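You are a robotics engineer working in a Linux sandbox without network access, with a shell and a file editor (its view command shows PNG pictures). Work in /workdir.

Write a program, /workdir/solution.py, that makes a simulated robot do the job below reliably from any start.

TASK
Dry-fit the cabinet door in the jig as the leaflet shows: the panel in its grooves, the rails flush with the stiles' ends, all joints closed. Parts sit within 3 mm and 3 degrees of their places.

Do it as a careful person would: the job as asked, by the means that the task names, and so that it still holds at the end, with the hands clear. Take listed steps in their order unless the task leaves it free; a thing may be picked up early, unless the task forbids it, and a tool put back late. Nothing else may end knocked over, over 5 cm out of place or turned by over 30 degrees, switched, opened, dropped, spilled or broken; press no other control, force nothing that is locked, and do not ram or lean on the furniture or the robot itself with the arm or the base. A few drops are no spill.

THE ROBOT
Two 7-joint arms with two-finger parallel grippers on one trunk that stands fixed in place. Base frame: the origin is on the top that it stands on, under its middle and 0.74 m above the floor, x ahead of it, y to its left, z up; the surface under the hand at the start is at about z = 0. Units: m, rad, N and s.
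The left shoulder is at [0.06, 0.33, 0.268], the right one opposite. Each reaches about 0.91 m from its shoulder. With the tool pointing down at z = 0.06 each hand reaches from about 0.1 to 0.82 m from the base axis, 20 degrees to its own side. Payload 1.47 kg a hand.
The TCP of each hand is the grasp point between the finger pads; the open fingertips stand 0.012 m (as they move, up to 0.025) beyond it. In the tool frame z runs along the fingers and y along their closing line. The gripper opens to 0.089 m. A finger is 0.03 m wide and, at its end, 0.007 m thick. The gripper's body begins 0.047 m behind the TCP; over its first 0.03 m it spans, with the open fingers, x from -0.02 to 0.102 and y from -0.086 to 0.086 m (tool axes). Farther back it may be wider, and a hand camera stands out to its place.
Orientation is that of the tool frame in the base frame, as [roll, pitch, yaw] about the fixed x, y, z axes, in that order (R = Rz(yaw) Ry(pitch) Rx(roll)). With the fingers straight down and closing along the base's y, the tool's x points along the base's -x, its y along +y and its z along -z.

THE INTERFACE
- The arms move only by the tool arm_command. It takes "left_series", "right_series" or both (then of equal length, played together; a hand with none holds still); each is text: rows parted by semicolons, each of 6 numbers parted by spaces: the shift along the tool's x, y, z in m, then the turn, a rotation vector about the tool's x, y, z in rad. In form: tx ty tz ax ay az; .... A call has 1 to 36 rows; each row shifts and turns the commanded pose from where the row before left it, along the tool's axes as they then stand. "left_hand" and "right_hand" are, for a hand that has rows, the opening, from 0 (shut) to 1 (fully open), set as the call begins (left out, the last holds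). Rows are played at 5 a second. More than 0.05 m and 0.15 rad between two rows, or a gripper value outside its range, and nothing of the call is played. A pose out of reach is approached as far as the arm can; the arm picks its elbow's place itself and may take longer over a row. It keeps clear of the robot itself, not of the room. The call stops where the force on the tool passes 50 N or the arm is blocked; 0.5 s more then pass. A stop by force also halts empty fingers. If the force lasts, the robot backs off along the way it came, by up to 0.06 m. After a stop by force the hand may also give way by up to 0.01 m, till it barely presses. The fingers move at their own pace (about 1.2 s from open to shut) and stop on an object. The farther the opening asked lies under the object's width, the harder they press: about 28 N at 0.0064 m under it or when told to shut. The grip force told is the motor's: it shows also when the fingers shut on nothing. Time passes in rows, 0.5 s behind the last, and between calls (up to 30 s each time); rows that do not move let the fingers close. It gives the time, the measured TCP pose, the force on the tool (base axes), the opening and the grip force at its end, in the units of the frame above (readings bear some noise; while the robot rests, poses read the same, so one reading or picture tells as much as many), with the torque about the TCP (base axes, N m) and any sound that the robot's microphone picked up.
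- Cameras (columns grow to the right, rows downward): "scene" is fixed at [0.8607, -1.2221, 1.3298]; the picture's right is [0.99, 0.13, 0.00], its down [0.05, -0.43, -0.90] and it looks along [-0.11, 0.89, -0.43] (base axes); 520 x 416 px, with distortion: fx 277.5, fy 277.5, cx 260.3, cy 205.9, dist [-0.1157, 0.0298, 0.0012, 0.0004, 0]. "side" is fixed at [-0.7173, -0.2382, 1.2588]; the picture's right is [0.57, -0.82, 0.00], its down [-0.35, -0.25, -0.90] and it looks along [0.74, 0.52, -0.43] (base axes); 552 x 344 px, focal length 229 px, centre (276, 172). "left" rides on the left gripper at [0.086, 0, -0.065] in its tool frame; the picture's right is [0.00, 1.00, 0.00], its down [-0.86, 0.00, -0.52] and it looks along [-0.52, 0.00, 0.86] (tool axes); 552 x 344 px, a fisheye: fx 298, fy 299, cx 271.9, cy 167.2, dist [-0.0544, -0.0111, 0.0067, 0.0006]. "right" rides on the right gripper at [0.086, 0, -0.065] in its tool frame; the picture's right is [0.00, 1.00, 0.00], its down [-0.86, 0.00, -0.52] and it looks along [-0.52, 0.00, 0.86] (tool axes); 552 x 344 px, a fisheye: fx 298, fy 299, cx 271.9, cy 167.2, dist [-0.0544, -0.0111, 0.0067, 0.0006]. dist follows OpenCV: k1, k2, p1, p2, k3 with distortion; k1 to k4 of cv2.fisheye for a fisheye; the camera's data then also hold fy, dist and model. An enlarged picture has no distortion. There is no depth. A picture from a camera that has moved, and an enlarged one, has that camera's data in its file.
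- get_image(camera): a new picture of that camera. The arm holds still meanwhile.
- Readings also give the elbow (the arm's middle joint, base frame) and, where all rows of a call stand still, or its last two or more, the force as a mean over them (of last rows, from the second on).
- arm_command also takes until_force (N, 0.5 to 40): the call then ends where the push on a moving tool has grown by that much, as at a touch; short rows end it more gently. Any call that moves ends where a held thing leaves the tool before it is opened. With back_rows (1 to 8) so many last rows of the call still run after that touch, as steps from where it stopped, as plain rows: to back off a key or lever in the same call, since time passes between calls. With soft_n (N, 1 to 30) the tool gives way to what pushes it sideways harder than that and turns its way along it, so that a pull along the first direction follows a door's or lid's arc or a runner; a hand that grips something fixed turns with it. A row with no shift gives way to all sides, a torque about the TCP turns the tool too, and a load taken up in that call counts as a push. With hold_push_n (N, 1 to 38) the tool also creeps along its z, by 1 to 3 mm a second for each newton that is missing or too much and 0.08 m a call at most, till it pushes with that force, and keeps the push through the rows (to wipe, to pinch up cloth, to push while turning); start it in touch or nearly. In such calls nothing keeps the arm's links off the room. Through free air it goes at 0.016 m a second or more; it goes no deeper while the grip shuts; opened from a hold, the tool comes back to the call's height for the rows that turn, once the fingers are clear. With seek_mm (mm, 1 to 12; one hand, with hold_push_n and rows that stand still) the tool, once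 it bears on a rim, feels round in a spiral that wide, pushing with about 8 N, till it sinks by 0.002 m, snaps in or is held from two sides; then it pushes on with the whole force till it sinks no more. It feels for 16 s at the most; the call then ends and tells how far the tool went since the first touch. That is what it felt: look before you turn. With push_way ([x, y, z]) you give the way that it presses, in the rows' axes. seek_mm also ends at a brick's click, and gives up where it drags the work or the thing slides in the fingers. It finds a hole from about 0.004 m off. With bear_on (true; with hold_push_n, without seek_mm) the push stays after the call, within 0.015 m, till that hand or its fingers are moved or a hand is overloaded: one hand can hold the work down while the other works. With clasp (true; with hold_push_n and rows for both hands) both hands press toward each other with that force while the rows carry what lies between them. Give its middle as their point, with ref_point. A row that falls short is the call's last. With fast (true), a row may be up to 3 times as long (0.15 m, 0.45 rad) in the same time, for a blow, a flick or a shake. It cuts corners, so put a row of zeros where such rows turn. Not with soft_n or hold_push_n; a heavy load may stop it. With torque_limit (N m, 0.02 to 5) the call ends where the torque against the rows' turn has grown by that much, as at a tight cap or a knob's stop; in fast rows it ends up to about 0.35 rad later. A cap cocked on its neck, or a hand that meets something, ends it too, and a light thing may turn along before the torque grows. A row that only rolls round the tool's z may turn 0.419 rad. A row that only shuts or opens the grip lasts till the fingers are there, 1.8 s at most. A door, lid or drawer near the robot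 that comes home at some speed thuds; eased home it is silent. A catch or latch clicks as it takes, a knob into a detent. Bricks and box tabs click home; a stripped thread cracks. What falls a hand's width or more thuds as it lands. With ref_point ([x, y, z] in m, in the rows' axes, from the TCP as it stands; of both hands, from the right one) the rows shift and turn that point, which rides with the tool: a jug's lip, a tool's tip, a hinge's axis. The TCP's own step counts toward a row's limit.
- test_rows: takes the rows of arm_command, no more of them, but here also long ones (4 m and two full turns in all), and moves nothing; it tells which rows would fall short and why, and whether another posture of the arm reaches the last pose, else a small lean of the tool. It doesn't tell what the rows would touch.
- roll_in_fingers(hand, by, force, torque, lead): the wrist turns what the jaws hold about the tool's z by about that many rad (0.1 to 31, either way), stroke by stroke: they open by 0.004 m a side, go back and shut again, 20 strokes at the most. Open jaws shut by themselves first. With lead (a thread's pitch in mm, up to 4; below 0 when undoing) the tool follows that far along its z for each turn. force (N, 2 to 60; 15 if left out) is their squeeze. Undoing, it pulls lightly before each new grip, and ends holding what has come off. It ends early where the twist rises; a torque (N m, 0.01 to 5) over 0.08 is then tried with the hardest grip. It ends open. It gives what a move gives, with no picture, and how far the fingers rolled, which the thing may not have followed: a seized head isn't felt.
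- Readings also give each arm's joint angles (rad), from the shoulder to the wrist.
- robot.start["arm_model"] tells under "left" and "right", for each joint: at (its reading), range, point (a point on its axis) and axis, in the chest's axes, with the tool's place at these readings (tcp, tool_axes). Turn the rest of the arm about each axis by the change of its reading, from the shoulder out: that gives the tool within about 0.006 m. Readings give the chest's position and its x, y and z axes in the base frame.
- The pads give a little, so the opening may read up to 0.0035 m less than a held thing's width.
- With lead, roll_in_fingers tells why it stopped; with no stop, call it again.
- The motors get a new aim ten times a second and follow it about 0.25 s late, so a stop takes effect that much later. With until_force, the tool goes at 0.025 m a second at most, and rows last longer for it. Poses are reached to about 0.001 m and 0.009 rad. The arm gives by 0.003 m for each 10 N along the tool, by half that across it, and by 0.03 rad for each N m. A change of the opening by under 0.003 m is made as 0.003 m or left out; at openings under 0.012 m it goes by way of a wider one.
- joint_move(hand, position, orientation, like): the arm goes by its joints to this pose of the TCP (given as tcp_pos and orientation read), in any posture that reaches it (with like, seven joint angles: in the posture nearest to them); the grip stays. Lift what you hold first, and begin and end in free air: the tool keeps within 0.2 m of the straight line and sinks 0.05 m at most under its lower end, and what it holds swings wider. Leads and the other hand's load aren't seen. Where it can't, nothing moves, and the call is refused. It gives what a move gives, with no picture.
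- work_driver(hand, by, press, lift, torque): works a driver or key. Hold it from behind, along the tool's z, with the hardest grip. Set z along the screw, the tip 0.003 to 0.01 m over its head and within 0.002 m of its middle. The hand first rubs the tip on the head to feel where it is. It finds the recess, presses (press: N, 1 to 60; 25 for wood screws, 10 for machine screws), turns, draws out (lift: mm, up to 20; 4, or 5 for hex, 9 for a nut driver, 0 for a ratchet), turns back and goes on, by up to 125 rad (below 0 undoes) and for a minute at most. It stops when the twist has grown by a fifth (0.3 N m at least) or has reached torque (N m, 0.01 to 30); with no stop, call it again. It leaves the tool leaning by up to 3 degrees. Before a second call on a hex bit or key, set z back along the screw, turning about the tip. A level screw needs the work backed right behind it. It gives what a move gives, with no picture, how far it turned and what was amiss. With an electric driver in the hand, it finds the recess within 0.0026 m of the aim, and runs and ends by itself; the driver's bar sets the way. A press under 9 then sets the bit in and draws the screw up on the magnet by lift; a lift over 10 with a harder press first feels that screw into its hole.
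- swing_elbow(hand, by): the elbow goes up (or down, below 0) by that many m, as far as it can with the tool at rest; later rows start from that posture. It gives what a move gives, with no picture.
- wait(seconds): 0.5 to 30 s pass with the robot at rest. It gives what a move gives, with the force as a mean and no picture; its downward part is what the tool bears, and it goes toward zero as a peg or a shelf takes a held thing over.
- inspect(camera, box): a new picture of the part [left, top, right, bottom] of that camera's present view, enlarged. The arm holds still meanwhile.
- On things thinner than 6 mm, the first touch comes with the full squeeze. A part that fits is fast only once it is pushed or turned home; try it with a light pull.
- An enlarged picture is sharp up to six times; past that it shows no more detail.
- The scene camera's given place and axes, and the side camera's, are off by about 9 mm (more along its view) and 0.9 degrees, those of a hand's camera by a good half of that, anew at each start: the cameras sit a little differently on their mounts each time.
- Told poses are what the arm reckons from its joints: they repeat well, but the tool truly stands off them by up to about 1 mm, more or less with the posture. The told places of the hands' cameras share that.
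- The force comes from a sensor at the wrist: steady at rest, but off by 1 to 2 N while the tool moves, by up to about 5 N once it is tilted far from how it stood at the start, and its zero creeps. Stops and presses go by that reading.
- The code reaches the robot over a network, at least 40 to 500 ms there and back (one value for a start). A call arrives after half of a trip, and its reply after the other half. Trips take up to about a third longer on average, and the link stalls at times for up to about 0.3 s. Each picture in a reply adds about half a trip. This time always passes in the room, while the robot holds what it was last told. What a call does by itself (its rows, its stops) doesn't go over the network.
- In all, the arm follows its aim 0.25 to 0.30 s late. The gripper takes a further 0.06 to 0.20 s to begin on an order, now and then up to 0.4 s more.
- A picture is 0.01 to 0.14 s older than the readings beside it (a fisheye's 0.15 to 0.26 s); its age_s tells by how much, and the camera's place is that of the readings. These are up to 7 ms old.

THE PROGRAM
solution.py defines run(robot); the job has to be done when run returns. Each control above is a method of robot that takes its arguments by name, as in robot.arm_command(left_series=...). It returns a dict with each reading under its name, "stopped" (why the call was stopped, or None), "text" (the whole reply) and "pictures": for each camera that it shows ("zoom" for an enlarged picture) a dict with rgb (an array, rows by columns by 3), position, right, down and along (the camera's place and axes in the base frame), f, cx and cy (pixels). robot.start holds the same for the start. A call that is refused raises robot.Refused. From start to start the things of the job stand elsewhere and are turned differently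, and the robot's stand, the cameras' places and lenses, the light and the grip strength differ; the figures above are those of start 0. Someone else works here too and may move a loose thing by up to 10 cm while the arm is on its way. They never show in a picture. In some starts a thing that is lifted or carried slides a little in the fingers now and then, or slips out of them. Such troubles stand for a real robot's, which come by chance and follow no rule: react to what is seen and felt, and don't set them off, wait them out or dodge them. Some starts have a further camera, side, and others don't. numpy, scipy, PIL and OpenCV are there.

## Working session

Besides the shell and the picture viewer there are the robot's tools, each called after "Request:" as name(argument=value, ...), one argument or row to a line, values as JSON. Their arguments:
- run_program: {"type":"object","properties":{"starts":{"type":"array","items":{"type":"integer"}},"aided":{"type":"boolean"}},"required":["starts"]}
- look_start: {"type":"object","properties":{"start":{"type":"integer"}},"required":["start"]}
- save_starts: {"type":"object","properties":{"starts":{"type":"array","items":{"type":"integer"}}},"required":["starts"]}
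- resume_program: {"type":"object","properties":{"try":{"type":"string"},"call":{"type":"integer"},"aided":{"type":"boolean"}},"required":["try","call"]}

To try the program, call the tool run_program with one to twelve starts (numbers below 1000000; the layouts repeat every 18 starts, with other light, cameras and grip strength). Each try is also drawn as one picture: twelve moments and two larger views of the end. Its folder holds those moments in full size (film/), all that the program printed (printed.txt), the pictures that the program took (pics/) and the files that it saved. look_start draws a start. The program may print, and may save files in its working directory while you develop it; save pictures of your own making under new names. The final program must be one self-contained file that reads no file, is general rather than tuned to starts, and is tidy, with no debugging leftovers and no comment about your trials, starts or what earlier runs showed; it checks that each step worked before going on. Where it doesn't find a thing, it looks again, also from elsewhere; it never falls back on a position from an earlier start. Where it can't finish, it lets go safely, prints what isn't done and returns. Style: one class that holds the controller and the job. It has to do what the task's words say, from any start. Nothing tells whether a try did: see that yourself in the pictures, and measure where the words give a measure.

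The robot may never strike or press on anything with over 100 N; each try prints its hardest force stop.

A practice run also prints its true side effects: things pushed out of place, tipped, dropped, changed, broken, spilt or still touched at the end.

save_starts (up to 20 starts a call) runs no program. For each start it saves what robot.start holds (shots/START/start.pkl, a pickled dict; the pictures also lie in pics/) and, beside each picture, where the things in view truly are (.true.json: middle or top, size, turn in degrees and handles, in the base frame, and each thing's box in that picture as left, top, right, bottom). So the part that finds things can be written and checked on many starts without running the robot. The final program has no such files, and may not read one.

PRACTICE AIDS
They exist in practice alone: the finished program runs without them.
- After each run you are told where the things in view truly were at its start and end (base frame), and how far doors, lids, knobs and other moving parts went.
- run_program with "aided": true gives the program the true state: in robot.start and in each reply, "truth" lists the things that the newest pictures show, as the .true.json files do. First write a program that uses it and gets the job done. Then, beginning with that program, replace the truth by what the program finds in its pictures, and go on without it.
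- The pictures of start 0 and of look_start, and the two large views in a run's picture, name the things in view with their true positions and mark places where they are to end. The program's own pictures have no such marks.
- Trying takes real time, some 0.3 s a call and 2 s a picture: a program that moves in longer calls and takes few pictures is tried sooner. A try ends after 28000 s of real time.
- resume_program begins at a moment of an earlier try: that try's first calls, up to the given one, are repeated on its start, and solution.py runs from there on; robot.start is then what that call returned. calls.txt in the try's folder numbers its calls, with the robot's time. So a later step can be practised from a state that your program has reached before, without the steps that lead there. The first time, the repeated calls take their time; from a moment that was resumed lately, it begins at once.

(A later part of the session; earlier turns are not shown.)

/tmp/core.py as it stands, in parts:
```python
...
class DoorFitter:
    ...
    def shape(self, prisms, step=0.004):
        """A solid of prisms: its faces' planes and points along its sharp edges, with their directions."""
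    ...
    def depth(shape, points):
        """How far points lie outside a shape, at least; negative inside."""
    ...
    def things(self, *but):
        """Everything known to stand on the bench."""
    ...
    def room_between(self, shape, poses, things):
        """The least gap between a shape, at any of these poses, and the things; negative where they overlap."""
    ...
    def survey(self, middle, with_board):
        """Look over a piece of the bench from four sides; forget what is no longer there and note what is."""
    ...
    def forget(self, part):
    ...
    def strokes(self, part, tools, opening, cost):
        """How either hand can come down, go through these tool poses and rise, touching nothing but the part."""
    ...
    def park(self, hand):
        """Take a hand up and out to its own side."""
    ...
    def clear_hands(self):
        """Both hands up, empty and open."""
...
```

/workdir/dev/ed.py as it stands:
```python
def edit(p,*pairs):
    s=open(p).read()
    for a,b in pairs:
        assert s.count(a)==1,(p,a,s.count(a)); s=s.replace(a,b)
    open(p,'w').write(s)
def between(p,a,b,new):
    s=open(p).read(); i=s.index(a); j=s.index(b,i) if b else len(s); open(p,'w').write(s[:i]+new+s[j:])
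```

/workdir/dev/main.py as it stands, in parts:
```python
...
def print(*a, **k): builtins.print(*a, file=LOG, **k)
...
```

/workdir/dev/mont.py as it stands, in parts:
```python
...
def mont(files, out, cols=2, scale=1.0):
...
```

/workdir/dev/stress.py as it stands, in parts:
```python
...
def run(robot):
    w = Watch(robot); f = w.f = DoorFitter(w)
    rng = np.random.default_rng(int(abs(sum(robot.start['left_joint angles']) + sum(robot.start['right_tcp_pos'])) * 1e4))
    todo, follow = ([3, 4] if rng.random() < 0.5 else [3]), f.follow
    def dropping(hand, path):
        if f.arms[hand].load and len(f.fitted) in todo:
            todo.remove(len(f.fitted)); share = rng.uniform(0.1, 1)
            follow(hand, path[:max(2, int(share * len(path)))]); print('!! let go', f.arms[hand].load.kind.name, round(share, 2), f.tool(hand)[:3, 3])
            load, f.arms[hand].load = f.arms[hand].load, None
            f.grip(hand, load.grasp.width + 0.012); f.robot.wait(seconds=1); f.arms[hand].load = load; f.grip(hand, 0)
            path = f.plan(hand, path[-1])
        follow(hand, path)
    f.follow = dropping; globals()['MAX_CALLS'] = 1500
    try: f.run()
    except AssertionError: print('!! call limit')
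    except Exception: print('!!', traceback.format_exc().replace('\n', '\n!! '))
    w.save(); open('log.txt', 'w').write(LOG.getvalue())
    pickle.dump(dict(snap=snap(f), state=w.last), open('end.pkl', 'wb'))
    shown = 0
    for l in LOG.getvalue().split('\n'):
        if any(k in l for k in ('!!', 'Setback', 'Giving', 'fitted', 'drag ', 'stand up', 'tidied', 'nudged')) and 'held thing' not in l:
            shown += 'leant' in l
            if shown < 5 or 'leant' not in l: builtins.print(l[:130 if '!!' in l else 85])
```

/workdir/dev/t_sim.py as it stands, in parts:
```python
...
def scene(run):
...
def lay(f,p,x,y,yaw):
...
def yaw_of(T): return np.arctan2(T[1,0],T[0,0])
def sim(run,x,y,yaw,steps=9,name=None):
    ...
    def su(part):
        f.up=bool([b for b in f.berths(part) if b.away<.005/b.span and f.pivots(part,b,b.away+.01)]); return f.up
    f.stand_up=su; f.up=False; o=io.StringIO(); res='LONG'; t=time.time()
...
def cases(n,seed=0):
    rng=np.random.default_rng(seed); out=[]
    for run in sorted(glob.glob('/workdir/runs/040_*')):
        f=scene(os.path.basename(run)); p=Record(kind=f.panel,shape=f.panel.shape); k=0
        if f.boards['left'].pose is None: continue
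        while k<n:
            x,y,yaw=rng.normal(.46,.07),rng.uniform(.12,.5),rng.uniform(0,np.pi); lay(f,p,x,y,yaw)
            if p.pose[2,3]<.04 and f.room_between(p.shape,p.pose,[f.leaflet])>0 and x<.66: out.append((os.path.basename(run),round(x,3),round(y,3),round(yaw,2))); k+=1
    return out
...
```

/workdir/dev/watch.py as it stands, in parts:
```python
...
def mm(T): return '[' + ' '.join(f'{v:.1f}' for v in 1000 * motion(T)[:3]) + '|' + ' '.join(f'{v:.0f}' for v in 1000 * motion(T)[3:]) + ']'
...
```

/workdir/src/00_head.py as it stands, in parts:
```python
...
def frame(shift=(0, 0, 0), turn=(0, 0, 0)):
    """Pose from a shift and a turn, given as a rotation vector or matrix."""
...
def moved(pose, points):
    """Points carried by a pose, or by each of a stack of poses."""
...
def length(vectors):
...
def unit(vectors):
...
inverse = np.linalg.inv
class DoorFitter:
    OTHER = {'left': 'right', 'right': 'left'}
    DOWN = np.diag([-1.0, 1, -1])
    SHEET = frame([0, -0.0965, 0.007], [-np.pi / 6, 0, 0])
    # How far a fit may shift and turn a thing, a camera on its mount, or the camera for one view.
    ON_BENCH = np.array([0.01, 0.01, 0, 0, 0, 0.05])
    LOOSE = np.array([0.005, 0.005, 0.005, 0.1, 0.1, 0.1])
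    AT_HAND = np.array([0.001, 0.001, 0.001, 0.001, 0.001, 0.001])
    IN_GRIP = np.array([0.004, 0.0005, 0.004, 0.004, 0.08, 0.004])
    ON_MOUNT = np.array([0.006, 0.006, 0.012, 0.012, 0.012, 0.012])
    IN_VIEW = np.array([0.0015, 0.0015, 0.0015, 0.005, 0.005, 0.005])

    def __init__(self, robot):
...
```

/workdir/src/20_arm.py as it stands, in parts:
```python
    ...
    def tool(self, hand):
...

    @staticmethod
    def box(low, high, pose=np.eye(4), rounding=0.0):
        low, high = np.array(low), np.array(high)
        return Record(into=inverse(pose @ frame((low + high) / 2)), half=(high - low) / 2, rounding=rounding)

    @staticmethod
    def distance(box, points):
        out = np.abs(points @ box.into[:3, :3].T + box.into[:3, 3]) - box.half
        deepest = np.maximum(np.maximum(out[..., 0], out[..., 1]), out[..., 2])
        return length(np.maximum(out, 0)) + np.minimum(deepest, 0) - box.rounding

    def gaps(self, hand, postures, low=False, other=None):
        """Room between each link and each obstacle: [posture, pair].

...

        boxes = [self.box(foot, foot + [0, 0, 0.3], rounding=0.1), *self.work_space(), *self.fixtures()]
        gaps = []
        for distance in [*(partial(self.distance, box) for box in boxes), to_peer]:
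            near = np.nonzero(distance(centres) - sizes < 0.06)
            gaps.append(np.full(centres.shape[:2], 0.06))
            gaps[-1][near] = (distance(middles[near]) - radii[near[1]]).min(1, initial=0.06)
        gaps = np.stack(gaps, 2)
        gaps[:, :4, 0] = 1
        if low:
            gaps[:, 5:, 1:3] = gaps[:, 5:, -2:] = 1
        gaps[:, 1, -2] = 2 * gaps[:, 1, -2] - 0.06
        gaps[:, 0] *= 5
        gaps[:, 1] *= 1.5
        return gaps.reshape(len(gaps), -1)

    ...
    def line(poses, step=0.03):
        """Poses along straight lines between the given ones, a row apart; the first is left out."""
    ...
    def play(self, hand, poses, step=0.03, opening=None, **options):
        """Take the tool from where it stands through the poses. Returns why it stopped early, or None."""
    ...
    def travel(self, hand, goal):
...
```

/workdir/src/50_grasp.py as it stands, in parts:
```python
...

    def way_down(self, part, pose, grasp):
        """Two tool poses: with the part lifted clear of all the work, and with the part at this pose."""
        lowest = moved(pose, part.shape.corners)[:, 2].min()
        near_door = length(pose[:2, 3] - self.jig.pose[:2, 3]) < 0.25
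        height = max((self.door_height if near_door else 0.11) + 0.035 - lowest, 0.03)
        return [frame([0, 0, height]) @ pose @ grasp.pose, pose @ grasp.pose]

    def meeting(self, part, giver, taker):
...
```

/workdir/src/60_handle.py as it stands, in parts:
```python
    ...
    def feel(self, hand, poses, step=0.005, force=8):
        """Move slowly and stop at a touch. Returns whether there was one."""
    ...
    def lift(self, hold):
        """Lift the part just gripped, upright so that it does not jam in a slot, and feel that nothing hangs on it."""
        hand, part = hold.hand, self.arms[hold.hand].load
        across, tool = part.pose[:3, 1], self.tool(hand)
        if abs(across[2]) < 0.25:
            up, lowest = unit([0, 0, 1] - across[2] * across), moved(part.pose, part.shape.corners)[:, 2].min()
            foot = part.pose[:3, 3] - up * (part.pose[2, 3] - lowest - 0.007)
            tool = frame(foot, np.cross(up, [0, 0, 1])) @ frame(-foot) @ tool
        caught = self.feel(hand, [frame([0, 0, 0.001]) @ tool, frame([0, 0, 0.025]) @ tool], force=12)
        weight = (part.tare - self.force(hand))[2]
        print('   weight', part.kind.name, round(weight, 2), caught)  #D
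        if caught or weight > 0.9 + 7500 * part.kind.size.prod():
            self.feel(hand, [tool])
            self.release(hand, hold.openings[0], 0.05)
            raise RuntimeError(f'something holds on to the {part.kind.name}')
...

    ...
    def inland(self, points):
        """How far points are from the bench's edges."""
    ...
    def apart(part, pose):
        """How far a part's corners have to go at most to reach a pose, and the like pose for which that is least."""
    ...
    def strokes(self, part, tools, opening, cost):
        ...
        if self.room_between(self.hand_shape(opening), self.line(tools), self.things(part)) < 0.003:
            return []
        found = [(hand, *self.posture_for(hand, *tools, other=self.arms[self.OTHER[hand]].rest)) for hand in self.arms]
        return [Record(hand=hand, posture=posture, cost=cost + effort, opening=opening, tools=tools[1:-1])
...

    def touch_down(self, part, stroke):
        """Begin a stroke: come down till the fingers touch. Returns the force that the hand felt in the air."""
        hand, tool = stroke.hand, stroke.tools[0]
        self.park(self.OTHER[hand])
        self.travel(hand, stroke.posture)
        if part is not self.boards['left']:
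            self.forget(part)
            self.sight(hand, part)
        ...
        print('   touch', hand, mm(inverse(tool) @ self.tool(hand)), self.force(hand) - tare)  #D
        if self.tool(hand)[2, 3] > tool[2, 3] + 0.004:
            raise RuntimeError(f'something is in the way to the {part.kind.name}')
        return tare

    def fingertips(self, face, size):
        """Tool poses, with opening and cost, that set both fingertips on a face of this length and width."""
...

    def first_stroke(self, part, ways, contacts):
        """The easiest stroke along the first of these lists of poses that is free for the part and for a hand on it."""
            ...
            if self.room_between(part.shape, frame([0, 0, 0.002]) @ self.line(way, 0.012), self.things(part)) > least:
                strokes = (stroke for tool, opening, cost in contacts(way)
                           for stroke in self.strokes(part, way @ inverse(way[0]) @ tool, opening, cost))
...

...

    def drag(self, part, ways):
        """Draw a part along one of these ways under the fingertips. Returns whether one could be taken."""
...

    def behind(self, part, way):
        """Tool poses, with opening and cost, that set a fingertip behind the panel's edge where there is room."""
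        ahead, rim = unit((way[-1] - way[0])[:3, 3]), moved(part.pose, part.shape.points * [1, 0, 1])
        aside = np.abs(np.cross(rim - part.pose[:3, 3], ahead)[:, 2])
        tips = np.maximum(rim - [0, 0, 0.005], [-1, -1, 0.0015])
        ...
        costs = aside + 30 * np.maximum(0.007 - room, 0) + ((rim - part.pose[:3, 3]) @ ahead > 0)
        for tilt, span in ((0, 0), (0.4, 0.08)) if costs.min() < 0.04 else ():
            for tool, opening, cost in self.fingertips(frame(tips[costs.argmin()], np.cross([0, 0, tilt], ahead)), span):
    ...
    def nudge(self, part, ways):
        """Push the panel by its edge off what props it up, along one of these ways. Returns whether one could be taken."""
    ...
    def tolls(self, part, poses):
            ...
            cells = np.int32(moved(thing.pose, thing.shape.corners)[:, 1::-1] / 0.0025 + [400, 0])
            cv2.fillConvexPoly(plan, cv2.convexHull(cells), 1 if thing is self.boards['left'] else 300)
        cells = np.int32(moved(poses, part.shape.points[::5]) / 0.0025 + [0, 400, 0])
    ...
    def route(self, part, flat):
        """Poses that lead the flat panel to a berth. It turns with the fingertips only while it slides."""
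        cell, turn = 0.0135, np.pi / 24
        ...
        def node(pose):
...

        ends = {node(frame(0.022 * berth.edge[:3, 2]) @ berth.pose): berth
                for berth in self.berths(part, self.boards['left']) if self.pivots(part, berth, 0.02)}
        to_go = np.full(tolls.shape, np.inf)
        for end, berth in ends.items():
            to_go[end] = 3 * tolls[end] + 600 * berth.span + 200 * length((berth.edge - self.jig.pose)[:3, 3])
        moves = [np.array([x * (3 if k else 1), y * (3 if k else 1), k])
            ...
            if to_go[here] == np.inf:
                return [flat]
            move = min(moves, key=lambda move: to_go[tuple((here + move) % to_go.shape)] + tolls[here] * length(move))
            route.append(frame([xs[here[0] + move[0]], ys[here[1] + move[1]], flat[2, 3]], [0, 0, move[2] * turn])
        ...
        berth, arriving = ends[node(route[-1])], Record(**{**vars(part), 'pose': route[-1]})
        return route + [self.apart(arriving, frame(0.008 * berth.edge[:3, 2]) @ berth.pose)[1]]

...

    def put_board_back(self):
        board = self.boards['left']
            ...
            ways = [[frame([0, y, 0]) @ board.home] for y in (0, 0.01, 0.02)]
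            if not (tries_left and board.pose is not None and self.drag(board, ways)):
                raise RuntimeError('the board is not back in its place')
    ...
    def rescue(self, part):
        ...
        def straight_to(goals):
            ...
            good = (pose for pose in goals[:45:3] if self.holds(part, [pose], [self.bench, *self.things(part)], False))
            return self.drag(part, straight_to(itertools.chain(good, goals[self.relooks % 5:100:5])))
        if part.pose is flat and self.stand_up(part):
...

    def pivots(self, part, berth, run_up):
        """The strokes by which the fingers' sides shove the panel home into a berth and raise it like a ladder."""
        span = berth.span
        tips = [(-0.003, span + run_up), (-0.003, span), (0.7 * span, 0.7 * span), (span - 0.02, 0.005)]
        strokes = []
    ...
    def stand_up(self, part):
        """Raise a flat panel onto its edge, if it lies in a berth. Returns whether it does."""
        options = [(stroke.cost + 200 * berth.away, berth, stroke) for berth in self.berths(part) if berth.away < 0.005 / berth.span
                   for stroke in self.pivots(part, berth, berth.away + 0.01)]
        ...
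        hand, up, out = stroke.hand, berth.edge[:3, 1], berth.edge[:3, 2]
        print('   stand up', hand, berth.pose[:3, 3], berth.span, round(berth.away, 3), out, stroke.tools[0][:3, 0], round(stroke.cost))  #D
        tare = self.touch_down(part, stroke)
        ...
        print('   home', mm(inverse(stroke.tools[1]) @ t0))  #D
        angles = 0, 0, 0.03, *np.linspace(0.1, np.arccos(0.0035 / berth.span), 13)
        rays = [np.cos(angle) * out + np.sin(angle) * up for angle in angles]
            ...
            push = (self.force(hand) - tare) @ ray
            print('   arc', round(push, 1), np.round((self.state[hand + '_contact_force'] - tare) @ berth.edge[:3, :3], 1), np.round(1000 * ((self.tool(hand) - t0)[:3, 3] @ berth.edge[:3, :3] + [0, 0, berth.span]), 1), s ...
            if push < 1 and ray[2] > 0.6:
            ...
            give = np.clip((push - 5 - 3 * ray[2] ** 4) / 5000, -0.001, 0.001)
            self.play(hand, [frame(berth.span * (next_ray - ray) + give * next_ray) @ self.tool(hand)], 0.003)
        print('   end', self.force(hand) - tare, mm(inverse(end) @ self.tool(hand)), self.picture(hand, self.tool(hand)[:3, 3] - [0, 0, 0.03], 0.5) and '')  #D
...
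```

```bash
cd /workdir
cat > /tmp/e.py <<'E'
from ed import edit
edit('/workdir/src/20_arm.py',
("""        gaps[:, :4, 0] = 1
""","""        gaps[:, :4, 0] = 1
        to_shoulder = length(middles[:, 6, :, None] - middles[:, 0, None, :12]) - radii[6, :, None] - radii[0, :12]
        gaps[:, 6, 0] = np.minimum(gaps[:, 6, 0], to_shoulder.min((1, 2)) - 0.015)
"""))
edit('/workdir/src/50_grasp.py',
('''    def way_down(self, part, pose, grasp):
        """Two tool poses: with the part lifted clear of all the work, and with the part at this pose."""
''','''    @staticmethod
    def righting(part, pose):
        """The turn about its foot that brings a part upright, if it leans a little at this pose."""
        across, lowest = pose[:3, 1], moved(pose, part.shape.corners)[:, 2].min()
        if abs(across[2]) > 0.25:
            return np.eye(4)
        up = unit([0, 0, 1] - across[2] * across)
        foot = pose[:3, 3] - up * (pose[2, 3] - lowest - 0.007)
        return frame(foot, np.cross(up, [0, 0, 1])) @ frame(-foot)

    def way_down(self, part, pose, grasp):
        """Tool poses: with the part lifted clear of all the work, the same with the part upright, and at this pose."""
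'''),
("""        height = max((self.door_height if near_door else 0.11) + 0.035 - lowest, 0.03)
        return [frame([0, 0, height]) @ pose @ grasp.pose, pose @ grasp.pose]
""","""        lifted = frame([0, 0, max((self.door_height if near_door else 0.11) + 0.035 - lowest, 0.03)])
        return [move @ pose @ grasp.pose for move in (lifted, lifted @ self.righting(part, pose), np.eye(4))]
"""))
s=open('/workdir/src/60_handle.py').read()
def between(a,b): return s[s.index(a):s.index(b)]
edit('/workdir/src/60_handle.py',
(between("        across, tool = part.pose[:3, 1], self.tool(hand)","        caught = self.feel("),
"""        tool = self.righting(part, part.pose) @ self.tool(hand)
"""),
("""        hand, tool = stroke.hand, stroke.tools[0]
        self.park(self.OTHER[hand])
        self.travel(hand, stroke.posture)
        if part is not self.boards['left']:
""","""        hand, tool, on_board = stroke.hand, stroke.tools[0], part is self.boards['left']
        self.park(self.OTHER[hand])
        self.travel(hand, stroke.posture)
        if not on_board:
"""),
("> tool[2, 3] + 0.004:\n","> tool[2, 3] + (0.018 if on_board else 0.004):\n"),
(between("    def first_stroke(","                strokes = (stroke for tool"),
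'''    def slides_freely(self, part, way):
        """Whether a part gets through these poses with nothing more in its way than at the first."""
        least = min(self.room_between(part.shape, way[0], self.things(part)), 0) - 0.002
        return self.room_between(part.shape, frame([0, 0, 0.002]) @ self.line(way, 0.012), self.things(part)) > least

    def first_stroke(self, part, ways, contacts):
        """The easiest stroke along the first of these lists of poses that is free for the part and for a hand on it."""
        for way in ways:
            way = np.array([part.pose, *way])
            if self.slides_freely(part, way):
'''),
(between("        aside = np.abs(np.cross(rim","        for tilt, span in"),
'''        rim = rim[((rim - part.pose[:3, 3]) @ ahead < 0) & (np.abs(np.cross(rim - part.pose[:3, 3], ahead)[:, 2]) < 0.04)]
        tips = np.vstack([point * [1, 1, 0] + np.arange(0.0015, max(point[2] - 0.003, 0.002), 0.002)[:, None] * [0, 0, 1]
                          for point in rim])
        room = np.min([self.depth(thing.shape, moved(inverse(thing.pose), tips + along * ahead))
                       for thing in self.things(part) for along in np.arange(-0.015, 0.07, 0.01)], 0)
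        aside = np.abs(np.cross(tips - part.pose[:3, 3], ahead)[:, 2])
        costs = aside + 30 * np.maximum(0.007 - room, 0) + 0.1 * tips[:, 2]
'''),
("if costs.min() < 0.04 else ()","if costs.min() < 0.05 else ()"),
("cv2.convexHull(cells), 1 if thing is self.boards['left'] else 300)","cv2.convexHull(cells), 300)"),
('''        """Poses that lead the flat panel to a berth. It turns with the fingertips only while it slides."""''',
 '''        """Poses that lead the flat panel to a berth, if any do. It turns with the fingertips only while it slides."""'''),
("""        ends = {node(frame(0.022 * berth.edge[:3, 2]) @ berth.pose): berth
                for berth in self.berths(part, self.boards['left']) if self.pivots(part, berth, 0.02)}
""","""        ends = {node(frame(0.022 * berth.edge[:3, 2]) @ berth.pose): berth
                for berth in self.berths(part) if self.pivots(part, berth, 0.02)}
"""),
(" + 600 * berth.span + 200"," + 200"),
("                return [flat]\n","                return []\n"),
(between("        return route + [self.apart(arriving","    def put_board_back"),
'''        route.append(self.apart(arriving, frame(0.008 * berth.edge[:3, 2]) @ berth.pose)[1])
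        return route[1:] if self.slides_freely(part, route) else []

    def make_room(self, part, flat):
        """Draw the emptied board aside; for a flat panel, so that it gets a route. Returns whether the board was moved."""
        def helps(goal):
            board.pose = goal
            route = part.pose is not flat or self.route(part, flat)
            board.pose = start
            return route

        board, start = self.boards['left'], self.boards['left'].pose
        if start is None:
            return False
        goals = np.array([frame([x, y, 0]) @ start for y in (0.18, 0.14, 0.09, 0, -0.07) for x in (0, 0.07, -0.06) if x or y])
        goals = goals[(self.inland(goals[:, :3, 3]) > 0.085) & (goals[:, 0, 3] > 0.41)]
        ways = ([goal] for goal in goals if self.slides_freely(board, [start, goal]) and helps(goal))
        stroke = self.pressing_stroke(board, ways)
        if stroke:
            board.home = start if board.home is None else board.home
            try:
                self.drag(board, stroke)
            finally:
                self.forget(part)
            self.clear_hands()
            self.survey(board.pose[:2, 3], with_board=True)
        return bool(stroke)

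'''),
(between("    def drag(","    def behind("),
'''    def pressing_stroke(self, part, ways):
        presses = self.presses(part)
        return presses and self.first_stroke(part, ways, lambda way: presses)

    def drag(self, part, stroke):
        """Draw a part along under the fingertips. Returns whether there was a stroke for that."""
        if stroke:
            hand, first, push = stroke.hand, stroke.tools[0], 9 if np.abs(part.pose[2, :3]).max() > 0.9988 else 5
            self.touch_down(part, stroke)
            self.play(hand, frame((self.tool(hand) - first)[:3, 3]) @ np.array([first] * 3 + stroke.tools), 0.006,
                      hold_push_n=push, push_way=(-first[2, :3]).tolist())
            print('   dragged', self.state['stopped'], self.state[hand + '_contact_force'], self.state[hand + '_torque'], mm(inverse(stroke.tools[-1]) @ self.tool(hand)))  #D
            part.pose, self.last_seen = stroke.goal, stroke.goal[:2, 3]
        return bool(stroke)

'''),
("self.drag(board, ways)):","self.drag(board, self.pressing_stroke(board, ways))):"),
(between("            return self.drag(part, straight_to(itertools.chain","    def pivots("),
'''            return self.drag(part, self.pressing_stroke(part, straight_to(itertools.chain(good, goals[self.relooks % 5:100:5]))))
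        goals.sort(key=lambda goal: length((goal - flat)[:3, 3]) + 0.7 * length((goal - self.jig.pose)[:3, 3])
                   + 3 * max(0.4 - goal[0, 3], 0))
        if part.pose is flat:
            if self.stand_up(part):
                return True
            route = self.route(part, flat)
            stroke = route and self.pressing_stroke(part, [route[:end] for end in range(len(route), 0, -2)])
            if self.drag(part, stroke) or self.make_room(part, flat):
                return True
        elif self.boards['left'].home is None and self.make_room(part, flat) or self.nudge(part, straight_to(goals)):
            return True
        return self.drag(part, self.pressing_stroke(part, straight_to(goals)))

    def berths(self, part):
        """Where the panel can lie with a long edge against the jig's side. At that edge y points up and z away."""
        berths = []
        for yaw, along in itertools.product((0, np.pi), np.linspace(-0.1, 0.1, 11)):
            edge = self.jig.pose @ frame(turn=[0, 0, yaw]) @ frame([along, -0.07, 0.003], [np.pi / 2, 0, 0])
            pose = edge @ frame([0, 0, self.SPAN / 2])
            if (self.inland(moved(edge, np.array([[0, 0, self.SPAN]])))[0] > 0.02
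                    and self.room_between(part.shape, frame(0.008 * edge[:3, 2]) @ pose, self.things(part)) > 0.003):
                berths.append(Record(edge=edge, pose=pose, away=self.apart(part, pose)[0]))
        return berths

'''),
("        span = berth.span\n","        span = self.SPAN\n"),
("berth.away < 0.005 / berth.span","berth.away < 0.05"),
("berth.pose[:3, 3], berth.span, round","berth.pose[:3, 3], round"),
("np.arccos(0.0035 / berth.span)","np.arccos(0.0035 / self.SPAN)"),
("+ [0, 0, berth.span])","+ [0, 0, self.SPAN])"),
("frame(berth.span * (next_ray","frame(self.SPAN * (next_ray"),
)
edit('/workdir/src/00_head.py',("    # How far a fit may shift","    SPAN = 0.094  # the panel, from one long edge to the other\n    # How far a fit may shift"))
edit('/workdir/dev/t_sim.py',("b.away<.005/b.span","b.away<.05"))
E
dev/py /tmp/e.py && grep -n "berth.span\|clear_route" src/*.py; (time dev/py dev/t_sim.py 4 0) > /tmp/sim0.txt 2>&1; cat /tmp/sim0.txt
```

```text
201 (0.469,0.223,0.13) z3 t0 UP1 6s
201 (0.467,0.429,2.87) z26 t0 UP2 11s
201 (0.551,0.397,1.71) z21 t15 UP3 7s
201 (0.371,0.430,0.01) z18 t10 UP2 7s
202 (0.297,0.133,2.29) z3 t0 STUCK2 45s
202 (0.409,0.448,1.70) z21 t20 UP4 9s
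202 (0.489,0.281,0.09) z19 t19 UP2 5s
202 (0.556,0.375,2.03) z23 t16 UP2 4s
203 (0.523,0.266,3.13) z21 t14 UP2 7s
203 (0.395,0.381,2.04) z26 t0 UP3 8s
203 (0.389,0.268,0.42) z17 t11 UP2 7s
203 (0.498,0.320,0.97) z26 t0 UP2 7s
204 (0.414,0.458,2.93) z19 t18 UP2 6s
204 (0.565,0.337,1.01) z18 t12 UP2 5s
204 (0.554,0.248,1.23) z16 t16 UP2 6s
204 (0.438,0.206,1.96) z19 t11 UP3 7s
206 (0.586,0.436,2.47) z16 t10 UP2 5s
206 (0.375,0.453,0.18) z23 t16 UP3 6s
206 (0.509,0.208,0.16) z13 t12 UP3 6s
206 (0.429,0.195,0.29) z13 t12 UP4 51s
207 (0.571,0.478,1.15) z16 t11 LONG8 38s
207 (0.306,0.359,2.91) z8 t4 UP3 10s
207 (0.530,0.483,1.57) z18 t12 LONG8 58s
207 (0.500,0.356,3.13) z26 t0 LONG8 40s
208 (0.414,0.295,2.38) z24 t14 UP2 5s
208 (0.600,0.321,2.47) z17 t9 UP2 5s
208 (0.434,0.399,2.23) z26 t0 UP2 5s
208 (0.407,0.488,0.05) z8 t6 UP4 25s
209 (0.570,0.493,3.01) z14 t14 UP3 6s
209 (0.477,0.490,2.80) z18 t14 UP3 6s
209 (0.419,0.302,0.73) z24 t14 UP2 5s
209 (0.495,0.471,0.84) z22 t13 UP5 14s
212 (0.385,0.288,2.92) z18 t11 UP2 6s
212 (0.410,0.398,1.93) z21 t15 UP3 6s
212 (0.487,0.393,0.05) z26 t0 UP4 12s
212 (0.455,0.315,2.92) z26 t0 UP2 6s
214 (0.407,0.440,0.21) z22 t14 UP4 10s
214 (0.519,0.284,3.03) z26 t0 UP2 5s
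214 (0.468,0.343,1.74) z26 t0 UP2 6s
214 (0.388,0.333,0.91) z19 t11 UP4 15s

real	4m49.597s
user	8m54.847s
sys	0m11.275s
```

```bash
cd /workdir; cat > /tmp/a.py <<'E'
from t_sim import *
def go(ia):
    i,a=ia; r=sim(*a,steps=6,name=f'/tmp/p{i}.png'); return f'{a} {r[:3]}\n'+'\n'.join(l[:75] for l in r[4])
with Pool(2) as pool: print('\n'.join(pool.map(go,enumerate([('040_start207',.571,.478,1.15),('040_start207',.5,.356,3.13),('040_start208',.414,.295,2.38),('040_start202',.297,.133,2.29),('040_start207',.401,.379,1.4),('040_start209',.495,.471,.84)]),1)))
os.system('python3 dev/mont.py /tmp/m.png 3 0.55 /tmp/p[0-5].png')
E
dev/py /tmp/a.py
```

```text
('040_start207', 0.571, 0.478, 1.15) ('LONG', 5, 26)
drag left panel [0.571 0.479 0.016] to [0.57 0.54] -0.0 2 [-0.  -0.1 -1. ] 
drag left panel [0.57  0.54  0.003] to [0.53 0.56] -0.0 2 [ 0.   0.1 -1. ] 
drag left panel [0.53  0.56  0.003] to [0.57 0.54] -0.0 2 [ 0.   0.1 -1. ] 
drag left panel [0.57  0.54  0.003] to [0.53 0.56] -0.0 2 [ 0.   0.1 -1. ] 
drag left panel [0.53  0.56  0.003] to [0.57 0.54] -0.0 2 [ 0.   0.1 -1. ] 
drag left panel [0.57  0.54  0.003] to [0.53 0.56] -0.0 2 [ 0.   0.1 -1. ] 
('040_start207', 0.5, 0.356, 3.13) ('LONG', 5, 25)
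drag left panel [0.5   0.356 0.026] to [0.49 0.52] 0.0 2 [-0.4  0.  -0.9] 0
drag left panel [0.49  0.52  0.003] to [0.45 0.52] 0.0 2 [-0.1  0.  -1. ] 0
drag left panel [0.45  0.52  0.003] to [0.49 0.52] 0.0 2 [-0.1  0.  -1. ] 0
drag left panel [0.49  0.52  0.003] to [0.45 0.52] 0.0 2 [-0.1  0.  -1. ] 0
drag left panel [0.45  0.52  0.003] to [0.49 0.52] 0.0 2 [-0.1  0.  -1. ] 0
drag left panel [0.49  0.52  0.003] to [0.45 0.52] 0.0 2 [-0.1  0.  -1. ] 0
('040_start208', 0.414, 0.295, 2.38) ('UP', 2, 5)
drag left board [0.488 0.348 0.   ] to [0.558 0.528] 0.0 2 [-0.  -0.4 -0.9]
drag left panel [0.413 0.295 0.003] to [0.639 0.138] -0.36 17 [-0.3  0.3 -0
('040_start202', 0.297, 0.133, 2.29) ('STUCK', 2, 45)
drag left board [ 0.485  0.389 -0.   ] to [0.485 0.319] 0.0 2 [-0.   0.1 -1
drag left board [ 0.485  0.319 -0.   ] to [0.425 0.409] 0.0 2 [-0.1 -0.  -1
('040_start207', 0.401, 0.379, 1.4) ('UP', 3, 7)
drag left board [ 0.463  0.356 -0.   ] to [0.533 0.536] 0.0 2 [-0.3  0.3 -0
drag left panel [0.4   0.379 0.007] to [0.41 0.34] -0.0 2 [-0.1  0.  -1. ] 
drag left panel [0.41  0.34  0.003] to [0.515 0.243] -1.55 16 [-0.1  0.  -1
('040_start209', 0.495, 0.471, 0.84) ('UP', 5, 14)
drag left board [ 0.492  0.366 -0.   ] to [0.432 0.366] 0.0 2 [-0.  -0.1 -1
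drag left panel [0.495 0.472 0.021] to [0.51 0.56] -0.0 2 [-0.1 -0.  -1. ] 
drag left panel [0.51  0.56  0.003] to [0.632 0.479] 0.39 4 [ 0.3 -0.3 -0.9
drag left panel [0.632 0.479 0.003] to [0.632 0.263] 0.65 7 [ 0.2  0.4 -0.9
drag left panel [0.632 0.263 0.003] to [0.613 0.213] 0.18 3 [-0.   0.1 -1. 
```

View /tmp/m.png

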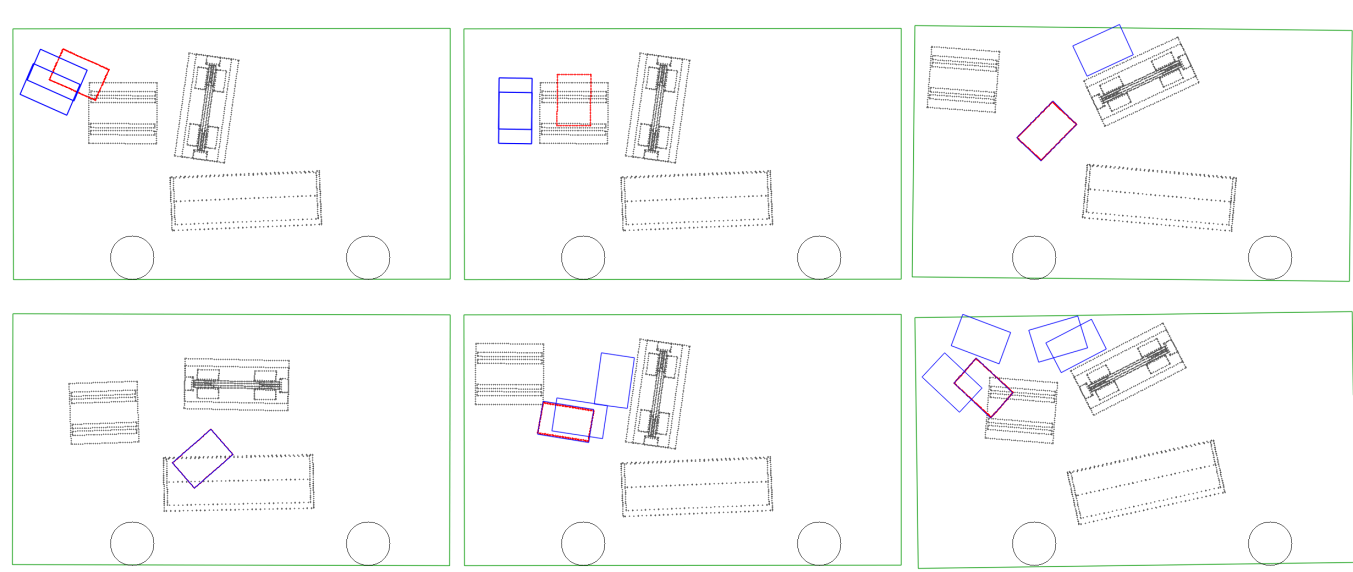

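```bash
cd /workdir && cat > /tmp/e.py <<'E'
from ed import edit
edit('/workdir/src/60_handle.py',
("""        goals = np.array([frame([x, y, 0]) @ start for y in (0.18, 0.14, 0.09, 0, -0.07) for x in (0, 0.07, -0.06) if x or y])
        goals = goals[(self.inland(goals[:, :3, 3]) > 0.085) & (goals[:, 0, 3] > 0.41)]
""","""        shifts = [(x, y, 0) for y in (0.18, 0.14, 0.09, 0) for x in (0, 0.07, -0.06, -0.11) if x or y]
        goals = np.array([frame(shift) @ start for shift in shifts])
        goals = goals[(self.inland(goals[:, :3, 3]) > 0.085) & (goals[:, 0, 3] > 0.35)]
"""))
edit('/workdir/dev/t_sim.py',("and x<.66:","and .33<x<.66:"))
E
dev/py /tmp/e.py; (time dev/py dev/t_sim.py 7 1) > /tmp/sim1.txt 2>&1; grep -c UP /tmp/sim1.txt; grep -vE "UP[0-4] " /tmp/sim1.txt
```

```text
68
202 (0.425,0.431,2.15) z26 t0 UP5 71s
206 (0.354,0.212,0.81) z3 t0 LONG8 69s
207 (0.390,0.197,0.89) z37 t34 GRASP1 6s
214 (0.429,0.468,2.11) z24 t14 UP5 16s
214 (0.413,0.486,2.03) z19 t13 UP6 36s

real	8m7.479s
user	14m45.993s
sys	0m13.066s
```

```bash
cd /workdir; cat > /tmp/a.py <<'E'
from t_sim import *
r=sim('040_start206',.354,.212,.81,steps=4,name='/tmp/m.png'); print(r[:3]); print('\n'.join(l[:75] for l in r[4]))
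E
dev/py /tmp/a.py; sed -i "s/globals()\['MAX_CALLS'\] = 1500/globals()['MAX_CALLS'] = 2800/; s/rng.uniform(0.1, 1)/rng.uniform(0.05, 0.8)/; s/'tidied', 'nudged'/'tidied'/" dev/stress.py; dev/build stress; sed -n 30,60p dev/t_carry.py
```

```text
('LONG', 3, 24)
drag left board [ 0.473  0.404 -0.   ] to [0.473 0.544] -0.0 2 [-0.1 -0.  -
drag right panel [0.354 0.212 0.003] to [0.408 0.212] 0.0 5 [ 0.1  0.1 -1. 
drag left board [ 0.473  0.544 -0.   ] to [0.543 0.544] -0.0 2 [-0.1 -0.  -
drag left board [ 0.543  0.544 -0.   ] to [0.613 0.544] -0.0 2 [-0.   0.1 -
if __name__=='__main__':
  for r,i,f,part,seat in cases(sys.argv[1:]):
    k=dry(f); t=time.time(); at=part.pose
    try:
        g,h,m=f.choose_holds(part,seat)
        f.fetch(part,g,h,m); f.travel(h.hand,h.postures[-1]); C=np.array(k.carry)
        print(r[4:],i,seat.kind.name,show(g,at),m and h.hand[0] or '-',f'calls {k.calls+k.swings-k.first} rows {len(C)} len {length(np.diff(C,axis=0)).sum():.2f}',np.round(C.min(0)[:2],2),np.round(C.max(0),2),f'{time.time()-t:.0f}s',flush=True)
    except Exception as e: print(r,i,'FAIL',repr(e))
```

View /tmp/m.png

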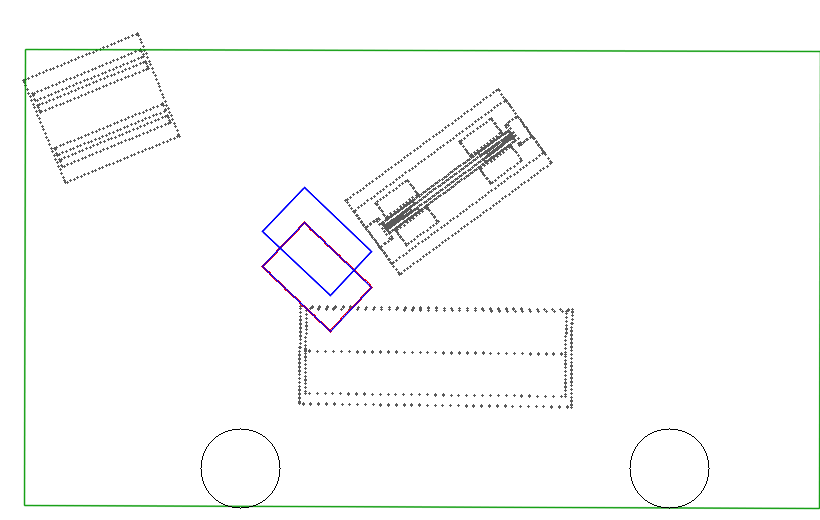

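```bash
cd /workdir && cat > /tmp/a.py <<'E'
from t_sim import *
from builtins import print
f=scene('040_start206'); p=Record(kind=f.panel,shape=f.panel.shape,pose=None); f.loose=[p]; f.boards['left'].pose[1,3]=.544
for xy in ((.354,.212),(.408,.212)):
    lay(f,p,*xy,.81); r=f.route(p,p.pose); P=f.presses(p); print(len(P),[(t[:3,2].round(1).tolist(),round(o,3),round(c)) for t,o,c in P[:6]])
    print([(*T[:2,3].round(3).tolist(),round(float(yaw_of(T)),2)) for T in r])
    print([sum(len(f.strokes(p,np.array([p.pose,*r[:e]])@inverse(p.pose)@t,o,c)) for t,o,c in P) for e in range(1,len(r)+1)],[f.slides_freely(p,[p.pose,*r[:e]]) for e in range(1,len(r)+1)])
E
dev/py /tmp/a.py | sed 's/np.True_/T/g; s/np.False_/F/g'
```

```text
6 [([0.1, 0.0, -1.0], np.float64(0.08), 1), ([0.1, 0.1, -1.0], np.float64(0.069), 1), ([-0.1, -0.0, -1.0], np.float64(0.08), 1), ([0.1, -0.1, -1.0], np.float64(0.08), 1), ([-0.4, -0.0, -0.9], np.float64(0.08), 4), ([-0.4, -0.0, -0.9], np.float64(0.08), 4)]
[(0.368, 0.212, 0.81), (0.381, 0.212, 0.81), (0.395, 0.212, 0.81), (0.408, 0.212, 0.81), (0.408, 0.253, 0.94), (0.408, 0.293, 1.07), (0.449, 0.293, 1.2), (0.489, 0.293, 1.33), (0.53, 0.293, 1.46), (0.57, 0.253, 1.6), (0.57, 0.212, 1.73), (0.611, 0.212, 1.86), (0.611, 0.172, 1.99), (0.611, 0.131, 2.12), (0.611, 0.091, 2.25), (0.601, 0.083, 2.2)]
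[4, 4, 3, 2, 2, 0, 0, 0, 0, 0, 0, 0, 0, 0, 0, 0] [T, T, T, T, T, T, T, T, T, T, T, T, T, T, T, T]
12 [([-0.1, -0.1, -1.0], np.float64(0.069), 1), ([0.1, -0.1, -1.0], np.float64(0.08), 1), ([0.1, 0.1, -1.0], np.float64(0.069), 1), ([-0.0, 0.1, -1.0], np.float64(0.08), 1), ([-0.1, 0.1, -1.0], np.float64(0.08), 1), ([0.1, 0.1, -1.0], np.float64(0.069), 1)]
[(0.408, 0.253, 0.94), (0.408, 0.293, 1.07), (0.449, 0.293, 1.2), (0.489, 0.293, 1.33), (0.53, 0.293, 1.46), (0.57, 0.253, 1.6), (0.57, 0.212, 1.73), (0.611, 0.212, 1.86), (0.611, 0.172, 1.99), (0.611, 0.131, 2.12), (0.611, 0.091, 2.25), (0.601, 0.083, 2.2)]
[10, 0, 0, 0, 0, 0, 0, 0, 0, 0, 0, 0] [T, T, T, T, T, T, T, T, T, T, T, T]
```

```bash
cd /workdir && cat > /tmp/e.py <<'E'
from ed import edit
s=open('/workdir/src/60_handle.py').read()
def between(a,b): return s[s.index(a):s.index(b)]
edit('/workdir/src/60_handle.py',
(between("        if part.pose is flat:\n            if self.stand_up","    def berths("),
'''        lies_flat = part.pose is flat
        if lies_flat and self.stand_up(part):
            return True
        route = self.route(part, flat) if lies_flat else []
        if route and self.drag(part, self.pressing_stroke(part, [route[:end] for end in range(len(route), 0, -1)])):
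            return True
        if (self.boards['left'].home is None or lies_flat and not route) and self.make_room(part, flat):
            return True
        return (not lies_flat and self.nudge(part, straight_to(goals))
                or self.drag(part, self.pressing_stroke(part, straight_to(goals))))

'''))
E
dev/py /tmp/e.py; cat > /tmp/a.py <<'E'
from t_sim import *
r=sim('040_start206',.354,.212,.81,steps=6); print(r[:3]); print('\n'.join(l[:75] for l in r[4]))
E
dev/py /tmp/a.py; cp -r src backup/src_042; dev/build stress
```

```text
('UP', 4, 25)
drag left board [ 0.473  0.404 -0.   ] to [0.473 0.544] -0.0 2 [-0.1 -0.  -
drag right panel [0.354 0.212 0.003] to [0.408 0.253] 0.13 6 [ 0.1  0.1 -1.
drag left panel [0.408 0.253 0.003] to [0.53  0.293] 0.52 5 [-0.3 -0.4 -0.9
drag left panel [0.53  0.293 0.003] to [0.601 0.083] 0.74 8 [-0.3 -0.3 -0.9
```

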